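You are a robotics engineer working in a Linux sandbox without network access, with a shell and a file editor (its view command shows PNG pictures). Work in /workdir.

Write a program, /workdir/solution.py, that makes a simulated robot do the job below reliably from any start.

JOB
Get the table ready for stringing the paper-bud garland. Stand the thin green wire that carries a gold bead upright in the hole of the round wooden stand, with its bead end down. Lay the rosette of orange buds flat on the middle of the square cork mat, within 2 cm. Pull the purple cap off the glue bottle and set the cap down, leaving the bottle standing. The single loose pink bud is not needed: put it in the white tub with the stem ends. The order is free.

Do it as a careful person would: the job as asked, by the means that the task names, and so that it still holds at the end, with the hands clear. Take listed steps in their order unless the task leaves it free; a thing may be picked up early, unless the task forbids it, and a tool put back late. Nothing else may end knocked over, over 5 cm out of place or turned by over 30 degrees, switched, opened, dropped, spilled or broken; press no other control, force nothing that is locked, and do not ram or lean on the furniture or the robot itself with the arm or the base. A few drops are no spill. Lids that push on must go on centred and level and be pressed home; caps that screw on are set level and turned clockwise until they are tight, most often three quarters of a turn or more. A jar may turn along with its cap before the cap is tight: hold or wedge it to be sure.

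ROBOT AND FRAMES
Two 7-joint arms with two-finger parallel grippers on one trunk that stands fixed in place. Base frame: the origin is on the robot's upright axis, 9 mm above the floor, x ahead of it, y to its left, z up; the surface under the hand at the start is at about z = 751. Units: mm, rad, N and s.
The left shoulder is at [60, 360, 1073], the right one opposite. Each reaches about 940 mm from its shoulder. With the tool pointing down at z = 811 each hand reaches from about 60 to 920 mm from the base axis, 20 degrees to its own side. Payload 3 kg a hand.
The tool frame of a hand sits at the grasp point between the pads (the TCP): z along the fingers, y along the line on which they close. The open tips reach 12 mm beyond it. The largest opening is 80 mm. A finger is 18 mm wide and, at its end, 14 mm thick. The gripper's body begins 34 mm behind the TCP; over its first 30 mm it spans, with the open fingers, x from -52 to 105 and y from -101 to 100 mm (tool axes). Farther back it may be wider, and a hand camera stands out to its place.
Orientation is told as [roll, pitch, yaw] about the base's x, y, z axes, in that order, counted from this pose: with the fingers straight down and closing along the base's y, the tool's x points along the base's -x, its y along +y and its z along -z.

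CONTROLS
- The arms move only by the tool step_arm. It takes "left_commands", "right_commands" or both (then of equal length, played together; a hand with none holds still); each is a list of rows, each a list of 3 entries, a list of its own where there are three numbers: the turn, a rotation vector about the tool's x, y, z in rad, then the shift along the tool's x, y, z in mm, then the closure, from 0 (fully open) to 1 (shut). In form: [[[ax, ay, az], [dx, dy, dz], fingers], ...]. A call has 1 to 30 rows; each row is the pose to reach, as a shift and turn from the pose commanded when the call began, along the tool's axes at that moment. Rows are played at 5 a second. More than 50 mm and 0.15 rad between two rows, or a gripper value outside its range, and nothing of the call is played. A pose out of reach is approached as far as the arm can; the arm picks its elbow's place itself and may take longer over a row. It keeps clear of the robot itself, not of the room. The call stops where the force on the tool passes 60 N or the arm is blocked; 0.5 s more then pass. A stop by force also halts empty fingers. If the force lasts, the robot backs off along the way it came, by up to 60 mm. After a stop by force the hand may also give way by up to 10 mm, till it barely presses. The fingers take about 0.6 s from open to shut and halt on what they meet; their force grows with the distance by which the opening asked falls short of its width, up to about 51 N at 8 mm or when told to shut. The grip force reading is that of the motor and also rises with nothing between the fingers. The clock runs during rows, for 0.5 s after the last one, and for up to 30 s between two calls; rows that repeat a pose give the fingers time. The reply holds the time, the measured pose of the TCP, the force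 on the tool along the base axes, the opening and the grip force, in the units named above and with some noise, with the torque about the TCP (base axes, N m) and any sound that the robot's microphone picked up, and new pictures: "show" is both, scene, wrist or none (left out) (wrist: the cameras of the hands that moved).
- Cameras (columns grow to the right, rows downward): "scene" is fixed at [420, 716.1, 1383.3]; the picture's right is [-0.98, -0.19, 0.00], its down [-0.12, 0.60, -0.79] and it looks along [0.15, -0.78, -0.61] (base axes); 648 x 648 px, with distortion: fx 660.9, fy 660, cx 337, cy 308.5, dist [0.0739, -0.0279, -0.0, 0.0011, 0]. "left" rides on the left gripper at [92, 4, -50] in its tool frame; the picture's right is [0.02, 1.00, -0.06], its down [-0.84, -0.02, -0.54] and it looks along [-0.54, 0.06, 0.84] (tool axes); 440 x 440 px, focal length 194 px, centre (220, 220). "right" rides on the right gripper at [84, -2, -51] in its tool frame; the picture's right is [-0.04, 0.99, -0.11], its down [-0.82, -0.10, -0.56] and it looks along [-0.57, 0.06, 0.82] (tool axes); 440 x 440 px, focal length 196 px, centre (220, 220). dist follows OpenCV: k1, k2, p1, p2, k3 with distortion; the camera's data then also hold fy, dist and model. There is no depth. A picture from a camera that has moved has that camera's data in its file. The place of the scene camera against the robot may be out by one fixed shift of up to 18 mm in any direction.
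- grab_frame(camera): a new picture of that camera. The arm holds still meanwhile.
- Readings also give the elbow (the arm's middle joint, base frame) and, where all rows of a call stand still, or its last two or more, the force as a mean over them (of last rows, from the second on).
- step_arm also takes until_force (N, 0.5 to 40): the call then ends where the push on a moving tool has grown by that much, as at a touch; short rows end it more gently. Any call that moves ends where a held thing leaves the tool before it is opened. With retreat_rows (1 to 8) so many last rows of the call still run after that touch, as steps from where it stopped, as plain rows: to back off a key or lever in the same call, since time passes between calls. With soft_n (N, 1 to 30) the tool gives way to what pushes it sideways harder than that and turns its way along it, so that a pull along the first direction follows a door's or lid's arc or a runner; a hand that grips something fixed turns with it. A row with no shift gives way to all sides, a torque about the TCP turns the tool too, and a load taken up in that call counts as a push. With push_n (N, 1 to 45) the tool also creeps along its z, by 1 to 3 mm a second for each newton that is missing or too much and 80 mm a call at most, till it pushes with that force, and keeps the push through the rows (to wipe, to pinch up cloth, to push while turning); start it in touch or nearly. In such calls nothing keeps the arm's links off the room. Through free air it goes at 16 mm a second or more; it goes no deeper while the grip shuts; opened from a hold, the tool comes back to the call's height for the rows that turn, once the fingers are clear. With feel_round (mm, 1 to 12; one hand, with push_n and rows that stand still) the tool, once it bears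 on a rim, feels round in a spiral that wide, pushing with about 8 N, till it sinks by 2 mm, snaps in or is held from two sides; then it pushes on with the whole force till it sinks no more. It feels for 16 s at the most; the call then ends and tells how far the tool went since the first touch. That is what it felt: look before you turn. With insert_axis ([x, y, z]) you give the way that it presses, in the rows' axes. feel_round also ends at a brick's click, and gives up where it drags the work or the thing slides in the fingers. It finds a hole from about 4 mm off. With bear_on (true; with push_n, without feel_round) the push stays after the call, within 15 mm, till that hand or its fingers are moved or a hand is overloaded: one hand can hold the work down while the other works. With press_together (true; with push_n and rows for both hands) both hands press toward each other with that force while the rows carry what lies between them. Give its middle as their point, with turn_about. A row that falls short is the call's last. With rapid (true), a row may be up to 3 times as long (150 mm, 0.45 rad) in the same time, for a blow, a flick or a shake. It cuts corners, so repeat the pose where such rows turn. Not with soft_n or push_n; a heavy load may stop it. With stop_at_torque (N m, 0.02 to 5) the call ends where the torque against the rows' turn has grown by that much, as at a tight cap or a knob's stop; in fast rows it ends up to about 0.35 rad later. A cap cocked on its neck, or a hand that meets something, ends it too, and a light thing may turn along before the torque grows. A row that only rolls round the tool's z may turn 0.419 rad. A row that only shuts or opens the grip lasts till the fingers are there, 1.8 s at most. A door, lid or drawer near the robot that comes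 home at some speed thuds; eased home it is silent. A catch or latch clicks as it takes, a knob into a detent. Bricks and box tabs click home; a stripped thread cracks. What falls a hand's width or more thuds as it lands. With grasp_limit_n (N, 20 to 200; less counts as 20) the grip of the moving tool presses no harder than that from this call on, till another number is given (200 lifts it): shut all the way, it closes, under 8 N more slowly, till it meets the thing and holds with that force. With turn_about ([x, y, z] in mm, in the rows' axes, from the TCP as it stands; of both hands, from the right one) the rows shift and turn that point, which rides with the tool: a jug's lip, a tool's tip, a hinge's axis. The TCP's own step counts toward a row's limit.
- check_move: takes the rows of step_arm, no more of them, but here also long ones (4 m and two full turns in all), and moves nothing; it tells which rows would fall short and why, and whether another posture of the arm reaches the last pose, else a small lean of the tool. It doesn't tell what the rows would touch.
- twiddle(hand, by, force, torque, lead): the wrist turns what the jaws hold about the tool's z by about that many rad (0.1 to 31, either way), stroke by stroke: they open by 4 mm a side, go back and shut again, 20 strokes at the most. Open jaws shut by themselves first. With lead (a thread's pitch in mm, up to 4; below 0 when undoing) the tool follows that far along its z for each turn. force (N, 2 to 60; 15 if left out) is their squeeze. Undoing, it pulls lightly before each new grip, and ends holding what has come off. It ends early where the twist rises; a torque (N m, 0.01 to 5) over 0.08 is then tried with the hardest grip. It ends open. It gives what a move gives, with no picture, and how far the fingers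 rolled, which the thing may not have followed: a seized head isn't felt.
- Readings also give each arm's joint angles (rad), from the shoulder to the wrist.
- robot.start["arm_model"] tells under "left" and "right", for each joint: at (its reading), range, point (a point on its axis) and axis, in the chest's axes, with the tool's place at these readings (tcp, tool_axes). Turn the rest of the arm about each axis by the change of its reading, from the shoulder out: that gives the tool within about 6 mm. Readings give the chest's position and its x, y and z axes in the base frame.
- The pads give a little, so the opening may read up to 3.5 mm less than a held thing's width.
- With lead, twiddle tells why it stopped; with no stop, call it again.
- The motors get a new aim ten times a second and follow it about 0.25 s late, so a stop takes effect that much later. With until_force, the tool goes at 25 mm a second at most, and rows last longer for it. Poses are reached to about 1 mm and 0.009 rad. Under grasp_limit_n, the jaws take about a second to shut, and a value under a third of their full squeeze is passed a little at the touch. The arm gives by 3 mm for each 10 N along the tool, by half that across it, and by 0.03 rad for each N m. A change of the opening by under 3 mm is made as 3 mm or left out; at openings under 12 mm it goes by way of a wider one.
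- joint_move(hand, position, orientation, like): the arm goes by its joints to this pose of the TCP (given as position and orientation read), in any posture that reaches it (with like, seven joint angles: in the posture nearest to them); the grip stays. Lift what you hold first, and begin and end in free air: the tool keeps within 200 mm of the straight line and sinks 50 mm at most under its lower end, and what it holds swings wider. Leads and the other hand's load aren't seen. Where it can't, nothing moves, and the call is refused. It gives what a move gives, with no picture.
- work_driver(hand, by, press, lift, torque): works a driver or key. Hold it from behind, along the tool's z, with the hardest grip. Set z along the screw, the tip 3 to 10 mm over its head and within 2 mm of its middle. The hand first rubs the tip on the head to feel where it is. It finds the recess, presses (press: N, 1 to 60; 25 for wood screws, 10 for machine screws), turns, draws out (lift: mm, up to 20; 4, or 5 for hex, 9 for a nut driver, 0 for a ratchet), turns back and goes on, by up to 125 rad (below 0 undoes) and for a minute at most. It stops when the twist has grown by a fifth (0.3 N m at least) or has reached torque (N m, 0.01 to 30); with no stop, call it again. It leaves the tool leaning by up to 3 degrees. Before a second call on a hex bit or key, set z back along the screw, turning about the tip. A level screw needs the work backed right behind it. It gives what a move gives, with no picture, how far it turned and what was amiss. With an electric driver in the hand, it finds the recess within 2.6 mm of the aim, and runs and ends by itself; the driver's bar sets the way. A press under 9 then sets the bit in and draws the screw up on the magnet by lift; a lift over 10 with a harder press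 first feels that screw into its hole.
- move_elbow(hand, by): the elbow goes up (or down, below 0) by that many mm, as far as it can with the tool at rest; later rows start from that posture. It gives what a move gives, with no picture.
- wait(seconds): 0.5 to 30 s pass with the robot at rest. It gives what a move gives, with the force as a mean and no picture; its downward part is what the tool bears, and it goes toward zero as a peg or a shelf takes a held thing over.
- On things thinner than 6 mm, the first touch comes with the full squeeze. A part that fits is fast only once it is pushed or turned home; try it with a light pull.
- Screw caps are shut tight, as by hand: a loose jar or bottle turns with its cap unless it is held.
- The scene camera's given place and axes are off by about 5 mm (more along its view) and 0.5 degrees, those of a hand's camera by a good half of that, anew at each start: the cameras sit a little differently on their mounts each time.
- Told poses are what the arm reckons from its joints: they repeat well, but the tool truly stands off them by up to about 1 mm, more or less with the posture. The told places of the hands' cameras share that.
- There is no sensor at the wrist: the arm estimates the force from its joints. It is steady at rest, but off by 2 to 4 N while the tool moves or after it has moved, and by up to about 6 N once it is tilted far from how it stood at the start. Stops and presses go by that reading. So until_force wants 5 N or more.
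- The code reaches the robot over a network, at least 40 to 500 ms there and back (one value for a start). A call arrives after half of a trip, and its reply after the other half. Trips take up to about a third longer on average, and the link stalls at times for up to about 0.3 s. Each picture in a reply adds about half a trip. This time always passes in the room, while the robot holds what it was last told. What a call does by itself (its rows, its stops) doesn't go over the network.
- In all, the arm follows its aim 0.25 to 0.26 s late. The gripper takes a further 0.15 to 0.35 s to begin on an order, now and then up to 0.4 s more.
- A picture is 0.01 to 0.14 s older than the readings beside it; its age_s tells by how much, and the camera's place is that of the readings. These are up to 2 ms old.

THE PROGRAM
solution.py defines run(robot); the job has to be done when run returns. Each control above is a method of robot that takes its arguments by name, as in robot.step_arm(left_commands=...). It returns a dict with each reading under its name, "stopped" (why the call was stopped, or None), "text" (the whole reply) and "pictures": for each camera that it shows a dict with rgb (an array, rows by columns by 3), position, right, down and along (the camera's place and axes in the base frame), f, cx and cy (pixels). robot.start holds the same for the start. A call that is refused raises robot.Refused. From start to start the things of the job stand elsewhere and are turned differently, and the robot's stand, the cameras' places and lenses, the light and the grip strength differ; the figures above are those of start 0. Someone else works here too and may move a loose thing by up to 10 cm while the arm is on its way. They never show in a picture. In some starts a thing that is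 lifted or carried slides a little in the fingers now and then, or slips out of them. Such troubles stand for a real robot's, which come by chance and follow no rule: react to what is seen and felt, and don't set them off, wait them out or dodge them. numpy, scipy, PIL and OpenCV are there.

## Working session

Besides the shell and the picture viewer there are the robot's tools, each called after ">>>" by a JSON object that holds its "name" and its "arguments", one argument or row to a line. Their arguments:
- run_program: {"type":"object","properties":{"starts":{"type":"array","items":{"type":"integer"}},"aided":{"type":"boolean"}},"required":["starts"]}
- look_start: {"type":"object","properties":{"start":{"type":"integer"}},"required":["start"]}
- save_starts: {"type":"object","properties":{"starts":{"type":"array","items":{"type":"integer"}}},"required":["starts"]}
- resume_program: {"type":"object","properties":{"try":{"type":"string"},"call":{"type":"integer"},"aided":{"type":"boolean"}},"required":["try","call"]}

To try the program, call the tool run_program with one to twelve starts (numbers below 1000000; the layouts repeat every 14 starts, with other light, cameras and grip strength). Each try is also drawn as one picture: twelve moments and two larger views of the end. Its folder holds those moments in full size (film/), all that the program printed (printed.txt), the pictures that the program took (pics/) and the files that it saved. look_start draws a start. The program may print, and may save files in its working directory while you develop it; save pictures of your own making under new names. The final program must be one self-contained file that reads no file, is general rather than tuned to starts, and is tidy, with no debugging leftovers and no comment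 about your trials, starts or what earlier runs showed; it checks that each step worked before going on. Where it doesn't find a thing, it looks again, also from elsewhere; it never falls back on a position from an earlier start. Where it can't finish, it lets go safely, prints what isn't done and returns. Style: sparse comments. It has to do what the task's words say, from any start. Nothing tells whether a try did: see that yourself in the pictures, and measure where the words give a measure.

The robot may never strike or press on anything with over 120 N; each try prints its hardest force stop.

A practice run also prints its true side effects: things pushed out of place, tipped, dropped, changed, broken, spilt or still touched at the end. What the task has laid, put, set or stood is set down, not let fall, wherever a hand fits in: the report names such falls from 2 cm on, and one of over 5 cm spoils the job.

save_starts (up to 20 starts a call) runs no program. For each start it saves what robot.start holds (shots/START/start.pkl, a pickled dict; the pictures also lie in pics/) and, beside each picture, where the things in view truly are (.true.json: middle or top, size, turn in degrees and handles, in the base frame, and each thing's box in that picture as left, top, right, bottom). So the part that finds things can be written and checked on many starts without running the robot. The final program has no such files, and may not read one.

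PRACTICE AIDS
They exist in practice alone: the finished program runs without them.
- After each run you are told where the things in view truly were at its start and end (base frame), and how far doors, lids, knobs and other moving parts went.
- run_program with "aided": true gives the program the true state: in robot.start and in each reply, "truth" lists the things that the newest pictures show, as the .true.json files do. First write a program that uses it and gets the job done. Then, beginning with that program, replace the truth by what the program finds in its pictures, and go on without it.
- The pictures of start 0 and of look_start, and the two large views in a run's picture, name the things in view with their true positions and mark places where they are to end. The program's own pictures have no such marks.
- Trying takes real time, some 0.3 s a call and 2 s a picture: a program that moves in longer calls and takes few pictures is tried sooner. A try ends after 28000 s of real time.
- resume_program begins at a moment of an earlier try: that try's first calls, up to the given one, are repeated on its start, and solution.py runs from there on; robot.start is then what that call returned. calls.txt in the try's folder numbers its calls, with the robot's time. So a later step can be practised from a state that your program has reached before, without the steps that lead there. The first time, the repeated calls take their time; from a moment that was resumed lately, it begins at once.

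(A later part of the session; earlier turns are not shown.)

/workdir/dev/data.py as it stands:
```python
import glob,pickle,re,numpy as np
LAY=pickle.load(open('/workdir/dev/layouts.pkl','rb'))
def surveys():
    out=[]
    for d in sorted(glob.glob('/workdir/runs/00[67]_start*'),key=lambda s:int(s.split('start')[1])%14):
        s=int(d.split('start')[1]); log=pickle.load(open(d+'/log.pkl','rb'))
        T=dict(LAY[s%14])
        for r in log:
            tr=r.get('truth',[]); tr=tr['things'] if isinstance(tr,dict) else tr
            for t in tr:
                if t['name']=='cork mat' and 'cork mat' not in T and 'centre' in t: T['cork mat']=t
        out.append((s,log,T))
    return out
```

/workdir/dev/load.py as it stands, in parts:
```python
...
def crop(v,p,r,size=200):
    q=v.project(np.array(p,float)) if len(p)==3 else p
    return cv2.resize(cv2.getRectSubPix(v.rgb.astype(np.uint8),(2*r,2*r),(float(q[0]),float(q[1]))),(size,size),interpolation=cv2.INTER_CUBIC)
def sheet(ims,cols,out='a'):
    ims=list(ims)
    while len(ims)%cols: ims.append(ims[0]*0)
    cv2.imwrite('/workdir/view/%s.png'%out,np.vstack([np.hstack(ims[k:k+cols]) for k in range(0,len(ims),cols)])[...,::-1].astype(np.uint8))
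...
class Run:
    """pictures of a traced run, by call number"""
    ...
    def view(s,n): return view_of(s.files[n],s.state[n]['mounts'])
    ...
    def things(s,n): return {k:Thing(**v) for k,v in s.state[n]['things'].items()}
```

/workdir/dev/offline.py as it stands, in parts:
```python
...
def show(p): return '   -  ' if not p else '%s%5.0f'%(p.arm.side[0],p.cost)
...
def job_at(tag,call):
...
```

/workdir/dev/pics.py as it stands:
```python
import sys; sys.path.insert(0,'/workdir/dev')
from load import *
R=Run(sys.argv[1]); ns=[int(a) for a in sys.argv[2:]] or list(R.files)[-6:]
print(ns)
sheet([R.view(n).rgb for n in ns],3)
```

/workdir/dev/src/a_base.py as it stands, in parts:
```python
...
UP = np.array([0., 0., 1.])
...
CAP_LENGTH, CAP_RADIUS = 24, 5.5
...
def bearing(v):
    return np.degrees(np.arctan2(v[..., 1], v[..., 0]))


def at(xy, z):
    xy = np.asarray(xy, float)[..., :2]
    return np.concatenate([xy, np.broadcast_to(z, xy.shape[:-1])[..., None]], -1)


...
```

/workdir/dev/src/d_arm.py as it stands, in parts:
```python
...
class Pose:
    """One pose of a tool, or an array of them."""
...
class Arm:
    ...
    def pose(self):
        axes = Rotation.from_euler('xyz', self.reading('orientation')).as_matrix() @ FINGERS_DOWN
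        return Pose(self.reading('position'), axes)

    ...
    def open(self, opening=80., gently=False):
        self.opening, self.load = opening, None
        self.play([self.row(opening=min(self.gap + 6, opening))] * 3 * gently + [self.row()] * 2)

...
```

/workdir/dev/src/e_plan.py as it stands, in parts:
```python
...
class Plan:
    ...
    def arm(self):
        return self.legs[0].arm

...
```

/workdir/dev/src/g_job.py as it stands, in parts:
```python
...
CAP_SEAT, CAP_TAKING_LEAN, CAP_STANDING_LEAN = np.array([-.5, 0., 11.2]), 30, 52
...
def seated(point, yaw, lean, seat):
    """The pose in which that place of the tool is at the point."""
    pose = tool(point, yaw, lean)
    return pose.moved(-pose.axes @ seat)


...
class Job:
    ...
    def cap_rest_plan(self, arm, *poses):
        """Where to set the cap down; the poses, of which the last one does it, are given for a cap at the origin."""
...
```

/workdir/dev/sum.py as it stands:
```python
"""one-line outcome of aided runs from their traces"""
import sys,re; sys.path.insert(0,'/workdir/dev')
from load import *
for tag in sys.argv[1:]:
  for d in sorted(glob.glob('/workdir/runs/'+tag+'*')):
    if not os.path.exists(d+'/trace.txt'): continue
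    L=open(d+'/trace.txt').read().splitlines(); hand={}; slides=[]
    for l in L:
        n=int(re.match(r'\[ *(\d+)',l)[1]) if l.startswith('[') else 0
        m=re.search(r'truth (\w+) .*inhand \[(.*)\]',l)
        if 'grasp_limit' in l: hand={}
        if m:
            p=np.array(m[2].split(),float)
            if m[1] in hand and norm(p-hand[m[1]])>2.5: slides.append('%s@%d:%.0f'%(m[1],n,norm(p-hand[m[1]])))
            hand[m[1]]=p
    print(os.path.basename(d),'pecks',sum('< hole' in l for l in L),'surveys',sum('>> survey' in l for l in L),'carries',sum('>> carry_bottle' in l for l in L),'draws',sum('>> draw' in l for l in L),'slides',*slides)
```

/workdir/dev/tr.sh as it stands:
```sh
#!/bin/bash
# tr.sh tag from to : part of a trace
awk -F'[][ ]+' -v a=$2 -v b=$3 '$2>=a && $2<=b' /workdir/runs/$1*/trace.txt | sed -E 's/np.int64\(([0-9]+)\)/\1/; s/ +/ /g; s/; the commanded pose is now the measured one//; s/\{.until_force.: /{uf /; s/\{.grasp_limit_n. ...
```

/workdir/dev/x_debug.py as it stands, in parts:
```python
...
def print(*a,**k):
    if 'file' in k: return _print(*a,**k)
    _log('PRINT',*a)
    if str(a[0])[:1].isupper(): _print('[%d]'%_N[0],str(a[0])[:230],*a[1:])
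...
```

```bash
cd /workdir/dev; python sum.py 046; Q=' &' ./tr.sh 046_start109 76 99 175 | grep -v "locate [mtsrw]\|locate bud" | sed 's/stopped in.*//' 
```

```text
046_start101 pecks 1 surveys 5 carries 0 draws 0 slides
046_start102 pecks 1 surveys 6 carries 0 draws 1 slides
046_start103 pecks 5 surveys 5 carries 0 draws 0 slides
046_start104 pecks 1 surveys 12 carries 5 draws 0 slides cap@111:63 bottle@242:19 bottle@322:4
046_start105 pecks 6 surveys 6 carries 0 draws 0 slides
046_start106 pecks 1 surveys 5 carries 0 draws 0 slides
046_start107 pecks 1 surveys 7 carries 2 draws 0 slides wire@146:5
046_start108 pecks 6 surveys 5 carries 0 draws 0 slides
046_start109 pecks 6 surveys 9 carries 1 draws 0 slides cap@109:349 cap@131:736 cap@139:772 cap@162:708 wire@216:3
046_start110 pecks 1 surveys 11 carries 2 draws 0 slides bottle@83:31 cap@110:64 cap@165:53 cap@166:26 cap@169:85 cap@194:41 cap@195:25 wire@247:3
046_start111 pecks 24 surveys 16 carries 2 draws 0 slides
046_start113 pecks 1 surveys 10 carries 2 draws 0 slides
77 l 12 [ 389.7 499.8 1079.2] gap 80.0 0.1 F [-1.7 1.1 -2.4]  q [-0.4 -0.6 -0. 2.6 -0. 1.1 -0.4] 
77 r 12 [ 389.9 -499.5 1080.3] gap 80.0 0.0 F [-0.8 0.8 0.5]  q [-0.4 -0.6 -0. 2.6 -0. 1.1 -0.4] 
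77 < locate bottle ([600.0, -109.7], 0.0, 0, 0.88) (0.2s)
77 >> uncap
77 < uncapping_plan ('right', 29.1, 3, [0.1, 0.2, -0.0, 2.5, 2.3, 1.2, 0.3]) (0.3s)
77 < uncapping_plan ('right', 29.1, 3, [0.1, 0.2, -0.0, 2.5, 2.3, 1.2, 0.3]) (0.3s)
78 r 12 [ 479.8 -325.9 1006.4] gap 80.0 0.0 F [-0.9 1.7 2. ]  q [-0.1 -0.1 -0.1 2.5 1. 1.2 -0.1] 
79 r 12 [ 563.2 -159.6 938.2] gap 80.0 0.0 F [-0.8 3.5 -0.3]  q [0.1 0.2 0.1 2.5 2.2 1.2 0.3] 
80 r 2 [ 565.3 -160.9 937.6] gap 80.0 0.1 F [-0.9 4. 1.3]  q [0.1 0.2 0.1 2.5 2.2 1.2 0.3] 
81 < locate bottle ([600.4, -109.8], 0.0, 0, 0.77) (0.1s)
82 r 4 [ 564.7 -160. 828.2] gap 80.0 0.0 F [-1.1 2. 1.9]  q [0. 0.6 0.1 2.4 2.3 1.3 0.1] 
83 < locate bottle ([600.4, -110.1], 0.0, 0, 0.54) (0.1s)
84 r 7 {uf 10} [ 600. -111.3 822.5] gap 80.0 0.0 F [-1.8 3.8 1.2]  q [0.1 0.6 0.1 2.3 2.3 1.3 0.1] 
85 r 4 {gl 200} [ 600. -111.6 822.4] gap 35.7 65.3 F [-2.6 2. 1.4]  q [0.1 0.6 0.1 2.3 2.3 1.3 0.1] 
85 truth bottle [601.0, -110.0, 822.0] -12.0 0 
85 >> pull_cap right left
86 l 11 [ 506.3 185.2 1010.4] gap 40.9 0.0 F [-1.7 0.5 -2.4]  q [ 0.2 -0.1 0.1 2.4 0.3 0.9 -1.1] 
86 truth bottle [601.0, -111.0, 822.0] -12.0 0 
86 truth cap [600.0, -111.0, 876.0] -12.0 0 
87 l 10 [610.1 -95.5 948. ] gap 35.1 0.1 F [-2. 1.4 -2.7]  q [ 0.3 0.7 0.3 1.5 0.3 1. -1.7] 
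87 truth cap [601.0, -111.0, 876.0] -12.0 0 
88 l 2 [610.2 -95.9 948. ] gap 35.1 0.0 F [-1.7 1.2 -3.3]  q [ 0.3 0.7 0.3 1.5 0.3 1. -1.7] 
88 truth bottle [600.0, -110.0, 822.0] -12.0 0 
88 truth cap [600.0, -110.0, 876.0] -12.0 0 
89 l 10 {uf 10} [ 600.6 -110.2 883.1] gap 35.1 0.1 F [-0.5 2.1 -2. ]  q [ 0.4 0.8 0.3 1.5 0.3 0.9 -1.7] 
90 l 4 {gl 200} [ 600.6 -110.2 883. ] gap 9.6 64.7 F [-0.9 2.9 -2.4]  q [ 0.4 0.8 0.3 1.5 0.2 0.9 -1.7] 
90 truth cap [601.0, -110.0, 876.0] -11.0 0 
90 < cap_rest_plan left ('left', 221.1, 468, [0.9, 0.6, 0.0, 1.9, 0.7, 0.6, -1.9]) (0.3s)
91 l 17 [ 600.9 -110.6 915.3] gap 9.6 64.9 F [-2.8 2. -2.4]  q [ 0.4 0.7 0.4 1.5 0.2 1. -1.7] heard: pop
91 truth cap [601.0, -111.0, 908.0] -9.0 1 
92 truth cap [600.0, -111.0, 908.0] -9.0 1 
93 l 6 [628.2 -71.3 914.1] gap 9.6 65.2 F [-1.1 -0.7 -3.1]  q [ 0.3 0.7 0.3 1.5 0.2 1. -1.8] 
93 truth bottle [601.0, -110.0, 822.0] -12.0 0 
93 truth cap [628.0, -72.0, 907.0] -9.0 1 inhand [2.4 0.2 6.7]
93 < holds left 1.0 (0.0s)
94 l 14 [ 436.9 -166.5 839.8] gap 9.3 64.8 F [-15.2 -2.9 34.7]  q [ 0.5 0.6 0.4 1.9 0.3 0.5 -1.6] 
94 truth bottle [604.0, -110.0, 824.0] -12.0 8 
94 truth cap [437.0, -167.0, 832.0] -8.0 3 inhand [2.9 0. 7.3]
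95 l 4 [ 434.2 -163.2 817. ] gap 9.3 65.3 F [-14.8 -5.3 19.6]  q [ 0.5 0.7 0.4 2. 0.3 0.4 -1.7] 
95 truth bottle [605.0, -106.0, 829.0] -8.0 9 
95 truth cap [434.0, -163.0, 809.0] -8.0 6 inhand [ 3.1 -0.9 7.3]
95 PRINT Could not pull the cap off and set it down: the left hand 
95 >> recover
96 l 4 [ 437.6 -161.6 838.9] gap 9.3 64.7 F [-1.6 1.1 -2.7]  q [ 0.5 0.6 0.4 2. 0.3 0.4 -1.6] 
96 truth bottle [608.0, -104.0, 828.0] -7.0 9 
96 truth cap [438.0, -162.0, 831.0] -8.0 7 inhand [ 3. -0.2 7.3]
97 l 1 [ 435. -162.1 841.7] gap 9.3 65.5 F [-2. 0.8 -2.8]  q [ 0.5 0.6 0.4 2. 0.3 0.5 -1.6] 
97 truth cap [435.0, -162.0, 834.0] -8.0 6 inhand [ 3. -0.6 7.1]
98 l 2 [ 436.9 -162.9 827.7] gap 9.3 65.4 F [-0.7 0.1 -2.8]  q [ 0.5 0.7 0.4 1.9 0.3 0.5 -1.6] 
98 truth bottle [609.0, -102.0, 828.0] -6.0 9 
98 truth cap [437.0, -163.0, 820.0] -8.0 3 inhand [ 3.1 -0.2 7. ]
99 l 4 [ 436.4 -163.2 853.1] gap 9.3 65.1 F [-2.2 -0.3 -2.9]  q [ 0.5 0.6 0.5 1.9 0.3 0.5 -1.6] 
99 truth bottle [609.0, -102.0, 829.0] -6.0 9 
99 truth cap [437.0, -164.0, 845.0] -8.0 3 inhand [3. 0.6 7.6]
```

```bash
cd /workdir/dev && f(){ ./tr.sh $1 $2 $3 125 | grep -v "locate [mtsrw]\|locate bud" | sed 's/stopped in row \([0-9]*\).*/STOP \1/' | grep -v PRINT; echo; }; f 046_start104 106 112; f 046_start104 240 246; f 046_start110 80 84; f 046_start110 105 111; f 046_start105 93 99
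```

```text
106 r 10 {uf 10} [ 480.1 -120.9 876.3] gap 36.5 0.1 F [-0.6 0. 1.3] 
107 r 4 {gl 200} [ 480.3 -121. 876.5] gap 9.7 37.1 F [ 0.6 -0.2 0.8] 
107 < cap_rest_plan right ('right', 17.8, 0, [0.3, 0.2, -0.0, 2.6, 1.1, 0.5, -2.4]) (0.3s)
108 r 17 [ 480.5 -120.8 907.5] gap 9.7 36.9 F [-0.4 0.6 1.5] heard: pop
108 truth cap [481.0, -121.0, 901.0] -87.0 0 
110 r 6 [ 484.3 -169.3 907.8] gap 9.7 36.9 F [-0.6 1.1 0.1] 
110 truth cap [485.0, -169.0, 902.0] -87.0 0 inhand [ 2.2 -0.7 5.4]
110 < holds right 1.0 (0.0s)
111 r 6 [ 460.7 -239.3 814.9] gap 0.0 24.8 F [-0.6 0.7 1.1] STOP 6
111 truth cap [473.0, -202.0, 760.0] 12.0 94 inhand [ -9.6 -15.2 65.1]
111 >> recover
111 < holds right 0.0 (0.0s)
112 r 5 [ 460.9 -239.5 814.5] gap 30.0 0.1 F [-1.2 0.4 1.8] 
112 truth cap [471.0, -202.0, 760.0] 13.0 93 

240 l 4 {gl 30} [479.9 -21.6 856.2] gap 20.9 28.8 F [ 1.1 -0.7 -0.5] 
241 l 4 [480.1 -22.2 868.7] gap 20.9 28.7 F [ 1.2 -1.3 -0.4] 
241 truth bottle [481.0, -22.0, 829.0] -87.0 0 inhand [-0.3 1. 39.7]
242 l 20 [500.6 49.6 871.8] gap 6.7 30.8 F [0.8 1.5 1.2] STOP 5
242 truth bottle [504.0, 36.0, 819.0] -75.0 15 inhand [-12.8 -3.5 53. ]
242 >> recover
242 < holds left 0.0 (0.0s)
243 l 5 [500.6 49.5 871.8] gap 36.7 0.1 F [0.7 1.5 0.1] 
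243 truth bottle [506.0, 19.0, 817.0] -75.0 0 
244 l 4 [500.8 50.1 916.5] gap 36.7 0.0 F [ 1.4 0.9 -1.4] 
244 >> survey
245 l 14 [ 391.6 498.7 1074. ] gap 80.0 0.1 F [-0.3 0.3 -0.6] 
246 l 9 [ 519.2 191.5 1023.2] gap 80.0 0.0 F [ 0.7 0.5 -1.3] 
246 r 9 [ 519.6 -189.7 1024.7] gap 79.6 0.0 F [-0.4 0. 0.5] 

80 r 8 {uf 8} [ 752.5 -285.3 863.5] gap 56.0 0.1 F [ 0.6 -2.1 2.2] 
81 r 4 {gl 30} [ 752.6 -285.7 863.6] gap 20.8 27.9 F [ 1.4 -1. 1.3] 
81 truth cap [752.0, -286.0, 877.0] 159.0 0 
82 r 3 [ 752.4 -285.7 875.3] gap 20.8 27.5 F [-0.1 -0.3 -1.8] 
82 truth bottle [752.0, -287.0, 835.0] 159.0 0 inhand [-0.9 -1.1 40.3]
82 truth cap [752.0, -286.0, 889.0] 159.0 0 
83 r 17 [618.3 -80.4 875.7] gap 10.0 0.1 F [ 0.9 -1.3 0.1] STOP 17
83 truth bottle [635.0, -105.0, 823.0] 161.0 0 inhand [-29.5 2.2 52.8]
83 truth cap [635.0, -105.0, 877.0] 161.0 0 
83 >> recover
83 < holds right 0.0 (0.0s)
84 r 5 [618.5 -80.6 875.7] gap 40.3 0.0 F [ 1. -1.5 0. ] 

105 r 10 {uf 10} [ 634.4 -105. 883.5] gap 35.8 0.1 F [ 0.4 -0.6 0.5] 
106 r 4 {gl 200} [ 634.6 -105.2 883.7] gap 9.6 49.7 F [ 2.3 -1. -0.1] 
106 truth cap [634.0, -104.0, 877.0] 161.0 1 
106 < cap_rest_plan right ('right', 14.2, 0, [0.3, 0.4, -0.0, 2.3, 0.9, 0.6, -2.1]) (0.2s)
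107 r 17 [ 634.7 -105.1 914.8] gap 9.6 50.0 F [ 1.7 -1.3 0.3] heard: pop
107 truth cap [635.0, -104.0, 908.0] 161.0 1 
108 truth cap [634.0, -104.0, 908.0] 161.0 1 
109 r 6 [ 638.3 -152.6 915.6] gap 9.6 49.7 F [ 2.7 -1. 0.2] 
109 truth cap [638.0, -152.0, 908.0] 160.0 1 inhand [2.6 0.2 7.2]
109 < holds right 1.0 (0.0s)
110 r 8 [ 560.9 -180. 821.4] gap 0.0 38.4 F [ 1.5 -0.7 -1.2] STOP 8
110 truth cap [538.0, -141.0, 768.0] -121.0 84 inhand [-14.4 19.5 65.7]
110 >> recover
110 < holds right 0.0 (0.0s)
111 r 5 [ 560.8 -180.2 821.3] gap 30.0 0.0 F [ 1.4 -0.7 -1. ] 
111 truth cap [540.0, -143.0, 766.0] -136.0 92 

93 r 3 [ 559.5 -259.5 803.4] gap 9.7 50.7 F [-0.5 0.6 0.8] 
93 truth cap [560.0, -264.0, 796.0] 89.0 1 inhand [ 7.2 -0.1 4.8]
94 r 28 {uf 5} [ 559.9 -260.2 784.9] gap 9.7 51.3 F [0.7 0.4 0.9] TOUCH
94 truth cap [560.0, -264.0, 778.0] 89.0 1 inhand [6.4 0.2 4.6]
94 < touch_down right 1.0 (10.4s)
95 r 5 [ 559.9 -260.2 784.9] gap 27.7 0.1 F [0.7 0.5 0.8] 
95 truth cap [560.0, -264.0, 778.0] 89.0 0 
96 r 4 [ 561.2 -279.5 825.7] gap 27.7 0.1 F [0.8 0.7 0. ] 
97 r 4 [ 561.3 -279. 916.1] gap 27.7 0.1 F [-0.4 1. -0.1] 
98 < locate cap ([560.7, -259.1], 100.0, 0, 0.92, 'lying') (0.0s)
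99 l 8 {uf 5} [ 468.6 -200.4 828.9] gap 36.4 51.2 F [ 1.9 -1.2 0.1] TOUCH
```

```bash
cd /workdir/dev && f(){ ./tr.sh $1 $2 $3 125 | grep -v "locate [mtsrw]\|locate b\|taking_plan\|truth b" | sed 's/stopped in row \([0-9]*\).*/STOP \1/' | grep -v PRINT; echo; }; f 046_start104 138 146; f 046_start109 104 110;  f 046_start109 159 162; f 046_start110 162 165;  f 046_start110 191 194
```

```text
138 r 2 [ 472.3 -212.6 767.7] gap 26.6 0.0 F [ 0.2 -0.6 1. ] 
139 r 4 {gl 20} [ 472.3 -212.6 767.7] gap 12.1 17.1 F [ 0.3 -0.6 1. ] 
139 truth cap [464.0, -201.0, 760.0] 36.0 93 
140 r 6 [ 472.2 -212.4 816.4] gap 12.1 17.4 F [-1. 0.9 0.8] 
140 truth cap [464.0, -201.0, 809.0] 36.0 93 inhand [-14. -1. 7.4]
140 < holds right 1.0 (0.0s)
140 >> recover
141 r 4 [ 472.3 -212.2 841.4] gap 12.1 17.2 F [-0.9 0.4 -0.9] 
141 truth cap [464.0, -201.0, 834.0] 36.0 93 inhand [-13.9 -0.8 7.4]
142 r 3 [ 472.5 -213.3 812.9] gap 12.1 17.3 F [ 0. 0.9 -0.1] 
142 truth cap [464.0, -202.0, 805.0] 36.0 93 inhand [-14.1 -0.7 7.9]
143 r 3 [ 472.2 -211.8 793. ] gap 12.1 17.6 F [-0.8 0.1 1.1] 
143 truth cap [463.0, -201.0, 785.0] 36.0 93 inhand [-14.2 0.1 8. ]
144 r 30 {uf 5} [ 472.9 -211.8 767.7] gap 12.1 17.4 F [-1. 1. 0.3] TOUCH
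144 truth cap [464.0, -201.0, 760.0] 36.0 93 inhand [-14. -0.1 7.7]
144 < touch_down right 0.0 (9.5s)
145 r 5 [ 472.5 -212.1 767.7] gap 42.1 0.1 F [-1.4 0.5 0.5] 
146 r 4 [ 472.5 -212.1 812.7] gap 42.1 0.0 F [-1.3 1.6 -0.5] 

104 r 4 [ 608.8 -105.7 824.3] gap 65.8 0.1 F [-1.7 2. -0.5] STOP 2
105 r 5 [ 608.1 -104.9 824.7] gap 79.8 0.1 F [-1.2 2.2 -0.2] 
106 r 4 [ 606.4 -107.3 825.7] gap 79.8 0.1 F [-1.4 3.2 2. ] STOP 2
106 truth cap [438.0, -164.0, 812.0] -7.0 4 inhand [ 3. -0.4 7.4]
107 r 5 [ 606.1 -106.9 825.6] gap 79.8 0.3 F [-0.9 2.5 2. ] 
108 r 4 [ 597.4 -125.2 825.7] gap 79.8 0.2 F [-2.2 2.7 1.6] STOP 3
108 >> survey
109 l 16 [418.4 123.3 961.4] gap 80.0 0.0 F [-2.5 0.1 -2. ] 
109 truth cap [471.0, -164.0, 765.0] 92.0 93 inhand [-262.6 -7.1 234.3]
110 l 15 [ 389.5 499.8 1082.1] gap 80.0 0.1 F [-2.6 1. -1.7] 

159 r 14 {uf 5} [ 468. -164.9 772.7] gap 26.1 0.0 F [ 0.8 -0.4 1.8] TOUCH
159 < touch_down right -0.0 (3.5s)
160 r 2 [ 468.2 -164.8 773.9] gap 26.1 0.1 F [0.2 0.2 1.2] 
161 r 4 {gl 20} [ 468.1 -164.9 773.8] gap 11.9 20.0 F [0.1 0.1 1.1] 
161 truth cap [472.0, -165.0, 765.0] 89.0 93 inhand [ -81. -664.2 316.1]
162 r 6 [ 468. -164.7 819.6] gap 2.6 0.0 F [0.6 0.4 1.6] STOP 5
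162 truth cap [474.0, -176.0, 766.0] 125.0 94 inhand [ -5.8 -11.2 53.7]
162 >> recover
162 < holds left 0.0 (0.0s)

162 l 4 {gl 20} [ 523.2 -136. 776.9] gap 10.6 21.7 F [1.9 2.4 0.3] 
162 truth cap [527.0, -135.0, 767.0] 110.0 93 
163 l 5 [ 522.8 -136.3 822.8] gap 10.6 21.2 F [0. 1.2 1.1] 
163 truth cap [526.0, -135.0, 812.0] 110.0 93 inhand [ 2.4 0.4 11.1]
163 < holds left 1.0 (0.0s)
163 < cap_rest_plan left ('left', 18.6, 8, [1.0, 1.1, 0.0, 1.1, -0.8, 1.5, -0.8]) (0.2s)
164 l 12 [ 519. -142.1 823.6] gap 10.6 21.7 F [1.4 1.2 0.4] 
164 truth cap [523.0, -136.0, 815.0] -73.0 66 inhand [ 1.8 -0.4 11.1]
165 l 12 [ 517.8 -143.5 823.1] gap 6.3 0.0 F [0.3 2.5 0.2] STOP 5
165 truth cap [513.0, -156.0, 767.0] 147.0 94 inhand [-32.6 -35.8 31.3]
165 >> recover
165 < holds left 1.0 (0.0s)

191 r 5 [ 510.5 -160.3 823.2] gap 10.3 21.6 F [-0.4 -1.7 -1.4] 
191 truth cap [512.0, -157.0, 813.0] 156.0 93 inhand [ 2. -0.2 10.6]
191 < holds right 1.0 (0.0s)
191 < cap_rest_plan right ('right', 15.0, 16, [0.7, 0.4, 0.0, 2.3, -1.1, 1.1, -0.5]) (0.2s)
192 r 11 [ 503. -156.6 883.3] gap 10.3 21.6 F [ 0.7 0.5 -0.1] 
192 truth cap [502.0, -160.0, 872.0] -123.0 53 inhand [ 1.1 0.3 11.8]
193 r 10 [ 494.7 -152.2 823.8] gap 10.3 21.8 F [-1.4 1.3 3.6] 
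193 truth cap [500.0, -161.0, 818.0] -87.0 11 inhand [ 1.8 -0.2 11.7]
194 r 3 [ 495.6 -153.3 801. ] gap 6.0 0.0 F [-0.2 0.9 3.2] STOP 3
194 truth cap [487.0, -137.0, 766.0] -165.0 93 inhand [-38.9 -0.6 7. ]
194 >> recover
194 < holds right 1.0 (0.0s)
```

```bash
cd /workdir/dev && cat > /tmp/c.py <<'E'
import sys; sys.path.insert(0,'/workdir/dev')
from why import *
j=job_at('046_start104',137); arm=j.arms[1]; cap=j.things.pop('cap')
poses=[seated(CAP_RADIUS * UP, cap.yaw, CAP_TAKING_LEAN, CAP_SEAT), Pose(at(arm.pose.position[:2]-cap.xy,12.7),arm.pose.axes)]
print(cap.yaw,bearing(-arm.pose.axes[:,0]))
try: print(show(j.cap_rest_plan(arm,*poses)))
except Trouble as t: print(t)
E
python /tmp/c.py;  ./tr.sh 046_start113 52 58 125 | sed 's/stopped in row \([0-9]*\).*/STOP \1/'; grep -A3 "touch_down" ../runs/046_start113/trace.txt | grep -E "\] [lr] 4 " | cut -c1-70; python pics.py 046_start113 52 56 131
```

```text
280 125.01939089754562
52 r 15 {uf 5} [392.3 -42.7 776.8] gap 76.0 0.1 F [-1.4 -0.1 1.3] TOUCH
52 < touch_down right 0.2 (3.1s)
53 r 2 [392.2 -42.8 777.3] gap 76.0 0.0 F [-1.2 -0.4 -0.4] 
54 r 4 [392.4 -42.5 777.7] gap 46.4 2.8 F [-1.4 -0.5 0.5] STOP 3
55 r 6 [392.2 -42.8 826.3] gap 49.0 0.0 F [-1.5 -0.1 -0.4] 
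56 < holds right 0.0 (0.7s)
56 PRINT Could not lay the rosette on the mat: the rosette did not come up with the fingers.
56 >> recover
57 < holds right 0.0 (0.8s)
58 r 5 [392.2 -42.7 826.2] gap 79.0 0.1 F [-1.6 -0.1 -0.4] 
[ 24    44] l 4 {'grasp_limit_n': 20} [421.7 314.4 777.5] gap 6.1 38.4
[ 54   100] r 4  [392.4 -42.5 777.7] gap 46.4 2.8 F [-1.4 -0.5  0.5] q
[ 79   137] r 4  [393.7 -42.6 777.8] gap 44.5 3.0 F [-1.9  1.5  0.2] q
[104   174] r 4  [394.9 -44.2 778. ] gap 44.1 3.1 F [-1.7 -0.4  0.8] q
[129   207] r 4  [395.  -45.7 777.9] gap 46.7 0.4 F [-0.9 -0.6  0.5] q
[154   244] r 4  [395.  -46.1 777.5] gap 44.8 2.8 F [-1.   0.7  0.3] q
[164   265] r 4  [611.6  15.3 828.8] gap 62.7 0.1 F [-1.2 -0.4  0.9] q
[208   382] r 4  [ 532.1 -177.2  824.4] gap 28.9 0.1 F [-1.6 -0.3  0.5
[209   385] r 4  [ 531.8 -177.3  914.9] gap 28.9 0.0 F [-0.3 -0.7 -1.2
[232   423] l 4 {'grasp_limit_n': 20} [468.4  96.6 779.2] gap 11.4 19.
[233   425] l 4 {'grasp_limit_n': 200} [468.4  96.6 779.2] gap 11.0 44
[52, 56, 131]Traceback (most recent call last):
  File "/tmp/c.py", line 6, in <module>
    try: print(show(j.cap_rest_plan(arm,*poses)))
                    ~~~~~~~~~~~~~~~^^^^^^^^^^^^
  File "/workdir/solution.py", line 1526, in cap_rest_plan
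    off_way = cKDTree(np.linspace(bottle, self.bottle_home, 30)).query(spots)[0]
                      ~~~~~~~~~~~^^^^^^^^^^^^^^^^^^^^^^^^^^^^^^
    delta = np.subtract(stop, start, dtype=type(dt))
TypeError: unsupported operand type(s) for -: 'NoneType' and 'float'
Traceback (most recent call last):
  File "/workdir/dev/pics.py", line 5, in <module>
    sheet([R.view(n).rgb for n in ns],3)
           ~~~~~~^^^
  File "/workdir/dev/load.py", line 33, in view
    def view(s,n): return view_of(s.files[n],s.state[n]['mounts'])
                                  ~~~~~~~^^^
KeyError: 52
```

View /workdir/view/a.png

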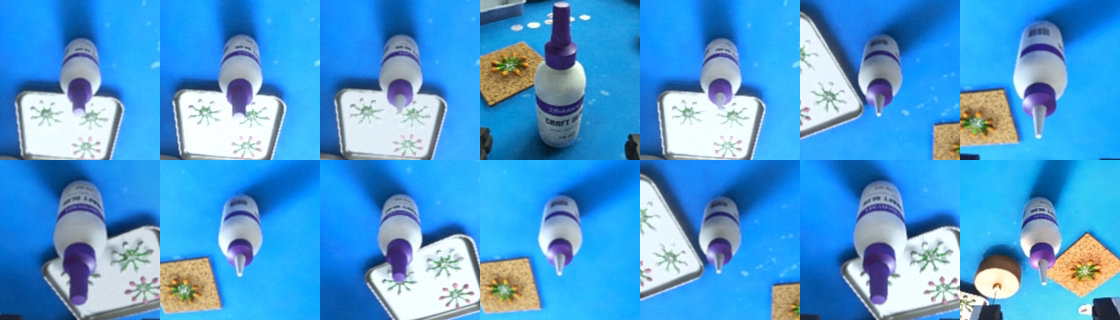

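```bash
cd /workdir/dev && python - <<'E'
from load import *
ims=[]
for tag,ns in (('046_start113',(50,75,100,125,150,156)),('046_start101',(50,)),('046_start102',(50,)),('046_start103',(50,)),('046_start104',(50,)),('046_start105',(50,)),('046_start106',(50,))):
    R=Run(tag)
    for n in ns:
        n=min(R.state,key=lambda k:abs(k-n-.4)); v=R.view(n); P=R.pose(n,v.side)
        ims.append(crop(v,at(P.position,R.state[n]['table']+4 if n!=156 else P.position[2]-8),75,220))
sheet(ims,6)
E
for d in ../runs/04[46]*; do grep -A4 "touch_down" $d/trace.txt | grep -A1 -E "\] [lr] 4  .*gap 4" | sed -E 's/.*gap ([0-9.]+ [0-9.]+).*/\1/' | head -2| xargs; done | xargs -d'\n' printf '%s | '; python - <<'E'
import json,glob
for s in range(20):
    for f in glob.glob('/workdir/shots/%d/pics/*scene*.true.json'%s):
        T=json.load(open(f)); T=T['things'] if isinstance(T,dict) else T
        print([t['size'] for t in T if t['name']=='bud rosette'][:1],end=' ')
E
```

```text
48.1 0.8 48.1 0.6 | 48.1 0.7 48.3 1.5 | 48.4 0.6 48.4 0.6 | 48.1 0.6 48.1 0.4 | 48.2 0.5 48.2 0.9 | 48.2 1.3 48.2 1.5 | 48.1 0.0 48.1 0.8 | 48.4 1.5 48.4 1.7 | 48.2 0.6 48.2 0.1 | 48.2 1.7 48.2 1.4 | 48.4 0.8 48.4 1.3 | 48.3 0.9 48.3 0.4 | 48.5 0.6 48.5 1.1 | 48.1 1.0 48.1 1.6 | 47.2 2.6 47.2 2.2 | 48.3 1.4 48.3 1.3 | 46.4 2.8 49.0 0.0 | [[53.0, 53.0, 8.0]] [[53.0, 53.0, 8.0]] [[53.0, 53.0, 8.0]] [[53.0, 53.0, 8.0]] [[53.0, 53.0, 8.0]] [[53.0, 53.0, 8.0]] [[53.0, 53.0, 8.0]] [[53.0, 53.0, 8.0]] [[53.0, 53.0, 8.0]] [[53.0, 53.0, 8.0]] [[53.0, 53.0, 8.0]] [[53.0, 53.0, 8.0]] [[53.0, 53.0, 8.0]] [[53.0, 53.0, 8.0]] [[53.0, 53.0, 8.0]] [[53.0, 53.0, 8.0]] [[53.0, 53.0, 8.0]] [[53.0, 53.0, 8.0]] [[53.0, 53.0, 8.0]] [[53.0, 53.0, 8.0]] 
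```

View /workdir/view/a.png

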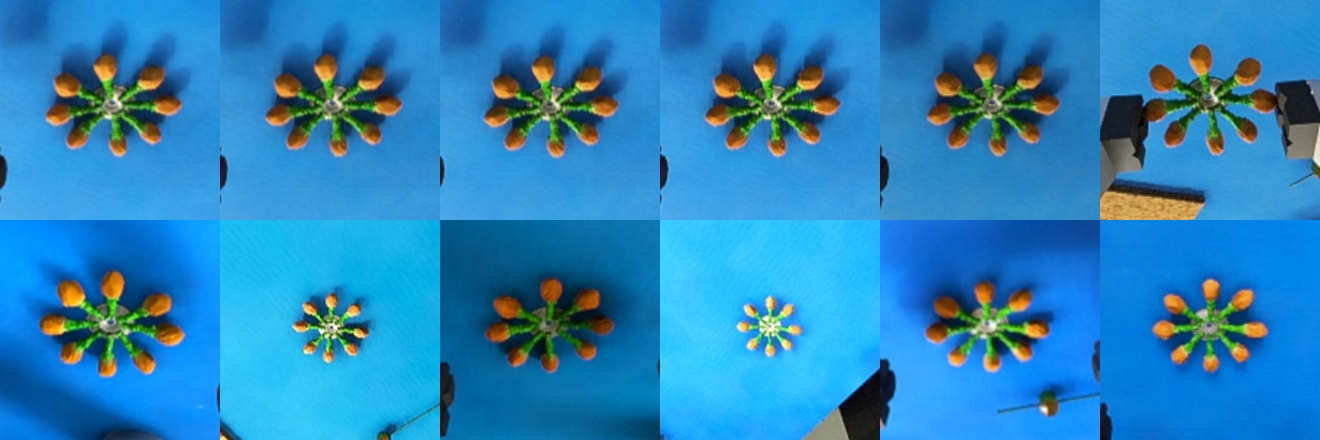

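```bash
cd /workdir/dev && for n in 79 104 129 154; do ./tr.sh 046_start113 $n $((n+1)) 125 | sed 's/stopped in row \([0-9]*\).*/STOP \1/'; done; ./tr.sh 046_start113 157 163 125 | grep "^[0-9]* r" | sed 's/stopped in row \([0-9]*\).*/STOP \1/'; grep -h -A4 "touch_down" ../runs/04[46]*/trace.txt | grep -E "\] [lr] 4  .*gap 4" | sed -E 's/.*gap ([0-9.]+ [0-9.]+).*\] ?(stopped in row [0-9])?.*/\1 \2/; s/stopped in //' | xargs -d'\n' printf '%s | '; grep -E "^(53|54|55|56) " ../runs/046_start113/calls.txt ../runs/046_start101/calls.txt | cut -d/ -f3-; cat e_ros.py | head -40 | cut -c1-160
```

```text
79 r 4 [393.7 -42.6 777.8] gap 44.5 3.0 F [-1.9 1.5 0.2] STOP 2
80 r 6 [393.7 -42.9 826.2] gap 47.9 0.1 F [-0.6 0.8 0.3] 
104 r 4 [394.9 -44.2 778. ] gap 44.1 3.1 F [-1.7 -0.4 0.8] STOP 1
105 r 6 [394.7 -44.7 825.9] gap 47.1 0.0 F [ 0.6 -0.3 -0.6] 
129 r 4 [395. -45.7 777.9] gap 46.7 0.4 F [-0.9 -0.6 0.5] STOP 2
130 r 6 [395.1 -45.5 826.1] gap 46.7 0.1 F [-2.2 0.1 0.1] 
154 r 4 [395. -46.1 777.5] gap 44.8 2.8 F [-1. 0.7 0.3] STOP 2
155 r 6 [394.9 -46.2 826.1] gap 44.8 2.8 F [-1.4 -0.3 -0.3] 
157 r 10 [613.7 15. 827.6] gap 44.8 3.2 F [-1. 0.3 -1. ] 
158 r 2 [613.6 15.8 826.9] gap 44.8 2.9 F [-1.3 0.7 0.1] 
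160 r 3 [611.5 14.9 802.9] gap 44.8 2.9 F [-2.1 0.6 -1.1] 
161 r 28 {uf 5} [611.8 15.7 782.8] gap 44.8 3.1 F [-1.6 0.6 0.5] TOUCH
162 r 2 [611.5 15.7 783.8] gap 44.8 2.8 F [-0.8 -0.1 -0.7] 
163 r 5 [611.5 15.7 783.8] gap 62.7 0.0 F [-1.8 -0.1 -0.1] 
48.1 0.8 row 2 | 40.9 0.2  | 48.1 0.7 row 3 | 40.7 0.1  | 40.7 0.0  | 48.4 0.6 row 4 | 46.8 0.9 row 3 | 48.1 0.6 row 3 | 48.2 0.5 row 4 | 41.3 0.0  | 41.3 0.1  | 48.2 1.3 row 3 | 48.1 0.0 row 3 | 40.6 0.1  | 40.6 0.0  | 48.4 1.5 row 4 | 48.2 0.6 row 4 | 42.1 0.0  | 42.1 0.1  | 48.2 1.7 row 3 | 48.4 0.8 row 4 | 48.3 0.9 row 3 | 48.5 0.6 row 3 | 48.1 1.0 row 4 | 42.0 0.0  | 42.0 0.1  | 47.2 2.6 row 2 | 48.3 1.4 row 3 | 40.9 0.1  | 40.9 0.0  | 46.4 2.8 row 3 | 44.5 3.0 row 2 | 44.1 3.1 row 1 | 46.7 0.4 row 2 | 44.8 2.8 row 2 | 046_start113/calls.txt:53 82.0 s step_arm
046_start113/calls.txt:54 83.0 s step_arm
046_start113/calls.txt:55 84.8 s step_arm
046_start113/calls.txt:56 84.9 s grab_frame
046_start101/calls.txt:53 82.4 s step_arm
046_start101/calls.txt:54 83.7 s step_arm
046_start101/calls.txt:55 85.5 s step_arm
046_start101/calls.txt:56 85.6 s grab_frame
TARGETS=[49]*16+[50.5]*10
SIDE='right'
def run(robot):
    def T(r):
        t=r.get('truth') or []; t=t['things'] if isinstance(t,dict) else t
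        return [x['centre'][2] for x in t if x['name']=='bud rosette' and x['centre'][0]<600][0]
    def S(r): return '%.1f/%.1f%s'%(r[SIDE+'_finger_gap'],r[SIDE+'_grasp_force'],'!' if r['stopped'] else '')
    def go(rows,**k): return robot.step_arm(**{SIDE+'_commands':rows},**k)
    z0=robot.start[SIDE+'_position'][2]
    t0=T(robot.grab_frame(camera=SIDE))
    for g in TARGETS:
        out=[g]; c=1-g/80
        r=go([[[0,0,0],[0,0,0],c]]*4); out.append(S(r))
        r=go([[[0,0,0],[0,0,-6*k],c] for k in (1,2,2)]); out.append(S(r)+('' if T(r)-t0>9 else ' LEFT'))
        r=go([[[0,0,0],[0,0,r[SIDE+'_position'][2]-z0],c]]*3); out.append('!' if r['stopped'] else '')
        r=go([[[0,0,0],[0,0,r[SIDE+'_position'][2]-z0],1-72/80]]*2)
        print(*out,end='| ')
    robot.grab_frame(camera=SIDE)
```

```bash
cd /workdir/dev && cat pecks.py | cut -c1-240; python pecks.py 046_start111 2>&1 | cut -c1-150 | head -30
```

```text
import re,sys,glob,numpy as np
np.set_printoptions(precision=1,suppress=True)
for tag in sys.argv[1:]:
  for d in sorted(glob.glob('/workdir/runs/'+tag)):
    on=False; stand=wire=None; out=[]
    for l in open(d+'/trace.txt'):
        if m:=re.search(r'truth stand (\[.*?\])',l): stand=np.array(eval(m[1]))
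        if m:=re.search(r'truth wire (\[.*?\]) \S+ (\d+)',l): wire=np.array(eval(m[1])); tilt=int(m[2])
        if '< hole' in l: on=True
        if '>>' in l: on=False
        if on and (m:=re.search(r"until_force': \d+\} \[(.*?)\]",l)):
            p=np.array(m[1].split(),float); out.append('%s t%d z%.0f'%((wire-stand)[:2].astype(int),tilt,p[2]-stand[2]-14-26))
    print(d[-12:],' | '.join(out))
046_start111 [10  4] t1 z2 | [13  4] t1 z2 | [11  5] t1 z2 | [10  5] t1 z2 | [10  5] t1 z2 | [10  2] t1 z2 | [12  3] t1 z2 | [13  4] t1 z2 | [12  6] t
```

```bash
cd /workdir/dev && python pecks.py '04[46]*' | sed 's/  */ /g' | cut -c1-520; ./tr.sh 046_start111 163 171 140 | grep -v "locate [mt]"; ./tr.sh 046_start111 314 323 140; python - <<'E'
from load import *
import re
R=Run('046_start111'); ns=[int(re.match(r'\[ *(\d+)',l)[1]) for l in open(R.dir+'/trace.txt') if '< hole' in l]
sheet([R.view(n).rgb for n in (ns[0],ns[19],322)],3); print(ns[0],ns[19])
E
```

```text
/044_start14 [ 1 -1] t0 z-13
/044_start16 [0 1] t1 z-13
/044_start22 [0 0] t1 z-13
/044_start23 [0 0] t1 z-12
/044_start32 [ 0 -1] t1 z-13
046_start101 [ 1 -2] t1 z-14
046_start102 [ 1 -1] t1 z-13
046_start103 [1 1] t0 z2 | [2 0] t1 z2 | [1 2] t1 z2 | [0 2] t1 z2 | [0 1] t1 z-13
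046_start104 [1 0] t1 z-14
046_start105 [-1 1] t0 z0 | [1 0] t0 z1 | [1 2] t0 z1 | [-1 2] t0 z0 | [-1 1] t0 z0 | [0 0] t0 z-14
046_start106 [0 1] t1 z-13
046_start107 [ 1 -6] t6 z-13
046_start108 [ 3 -1] t3 z2 | [ 4 -1] t4 z2 | [4 0] t3 z2 | [ 4 -1] t4 z2 | [ 2 -1] t4 z2 | [ 3 -2] t4 z-13
046_start109 [ 4 -3] t4 z1 | [ 5 -3] t4 z2 | [ 3 -2] t4 z2 | [ 2 -1] t4 z2 | [ 2 -2] t4 z2 | [ 2 -3] t4 z-13
046_start110 [ 5 -2] t5 z-13
046_start111 [10 4] t1 z2 | [13 4] t1 z2 | [11 5] t1 z2 | [10 5] t1 z2 | [10 5] t1 z2 | [10 2] t1 z2 | [12 3] t1 z2 | [13 4] t1 z2 | [12 6] t1 z2 | [11 6] t1 z2 | [3 5] t1 z2 | [9 7] t1 z2 | [9 5] t1 z2 | [7 4] t1 z2 | [10 3] t1 z2 | [12 3] t1 z2 | [12 3] t1 z2 | [13 4] t1 z2 | [14 3] t1 z2 | [10 0] t1 z0 | [ 3 -1] t1 z0 | [1 1] t1 z1 | [1 0] t1 z0 | [ 0 -1] t1 z-13
046_start113 [-1 2] t0 z-13
163 l 30 {uf 5} [ 518. -204. 823.9] gap 10.8 53.4 F [ 0.7 -4.1 2.9] TOUCH
163 truth wire [527.0, -201.0, 866.0] 109.0 1 inhand [42.6 -0.9 -7. ]
163 truth stand [517.0, -206.0, 782.0] 60.0 0 
164 l 2 [ 517.8 -203.1 832.1] gap 10.8 54.1 F [ 1.8 -3.7 -0.4] 
164 truth wire [526.0, -200.0, 874.0] 109.0 1 inhand [42.1 -1.2 -7.6]
165 l 4 [ 482. -203.8 834.7] gap 10.8 54.0 F [ 3.3 -2.1 1.6] 
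165 truth wire [491.0, -201.0, 876.0] 109.0 1 inhand [41.8 -0.6 -7.1]
166 < holds left 1.0 (0.0s)
166 < hole [ 518. -207.3]
167 l 5 [ 518.1 -204.2 836.6] gap 10.8 53.7 F [ 0.6 -4.9 0.8] 
167 truth wire [527.0, -201.0, 878.0] 109.0 1 inhand [41.9 -1. -7.1]
168 l 30 {uf 5} [ 517.9 -204.5 824. ] gap 10.8 53.7 F [ 1.4 -4.9 3.1] TOUCH
168 truth wire [527.0, -201.0, 866.0] 109.0 1 inhand [42.5 -1.3 -7.2]
168 truth stand [517.0, -205.0, 782.0] 60.0 0 
169 l 2 [ 518.1 -204. 832.2] gap 10.8 54.3 F [ 0.8 -4.7 1. ] 
169 truth wire [527.0, -201.0, 874.0] 109.0 1 inhand [42.2 -0.8 -7.3]
170 l 4 [ 481.6 -203.5 834.6] gap 10.8 53.9 F [ 2. -4.3 1. ] 
170 truth wire [490.0, -201.0, 876.0] 109.0 1 inhand [41.6 -0.7 -7.8]
171 < holds left 1.0 (0.0s)
171 < hole [ 518.4 -207. ]
314 r 3 [ 489.7 -191.5 834.8] gap 11.2 54.3 F [-2.2 3.7 -4.2] 
314 truth wire [498.0, -194.0, 878.0] 67.0 1 inhand [43.2 0.4 -8.4]
315 < holds right 1.0 (0.0s)
315 < hole [ 522.5 -208.9]
316 r 4 [ 513.6 -206.8 836.5] gap 11.2 54.4 F [-4.8 3.5 -4.5] 
316 truth wire [522.0, -210.0, 880.0] 67.0 1 inhand [43.6 1. -8.3]
317 r 30 {uf 5} [ 513.9 -207. 808.8] gap 11.2 54.2 F [-3.2 3.4 -4. ] TOUCH
317 truth wire [522.0, -210.0, 852.0] 67.0 1 inhand [43.2 0.9 -8.5]
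318 < holds right 1.0 (0.0s)
319 r 2 [ 513.9 -207.2 810. ] gap 11.2 54.0 F [-3.3 4.2 -4.9] 
319 truth wire [522.0, -210.0, 853.0] 67.0 1 inhand [43. 0.7 -8.5]
320 r 5 [ 513.9 -207.2 810. ] gap 32.2 0.1 F [-3.3 4.1 -4.8] 
320 truth wire [522.0, -210.0, 842.0] 67.0 0 
321 r 6 [ 472.8 -196.7 826.8] gap 32.2 0.0 F [-1.7 2.8 -4.8] 
322 PRINT Could not stand the wire in its hole: the wire does not stand.
322 >> recover
323 r 5 [ 472.8 -196.8 826.8] gap 61.9 0.0 F [-1.7 2.9 -4.8] 
144 292
```

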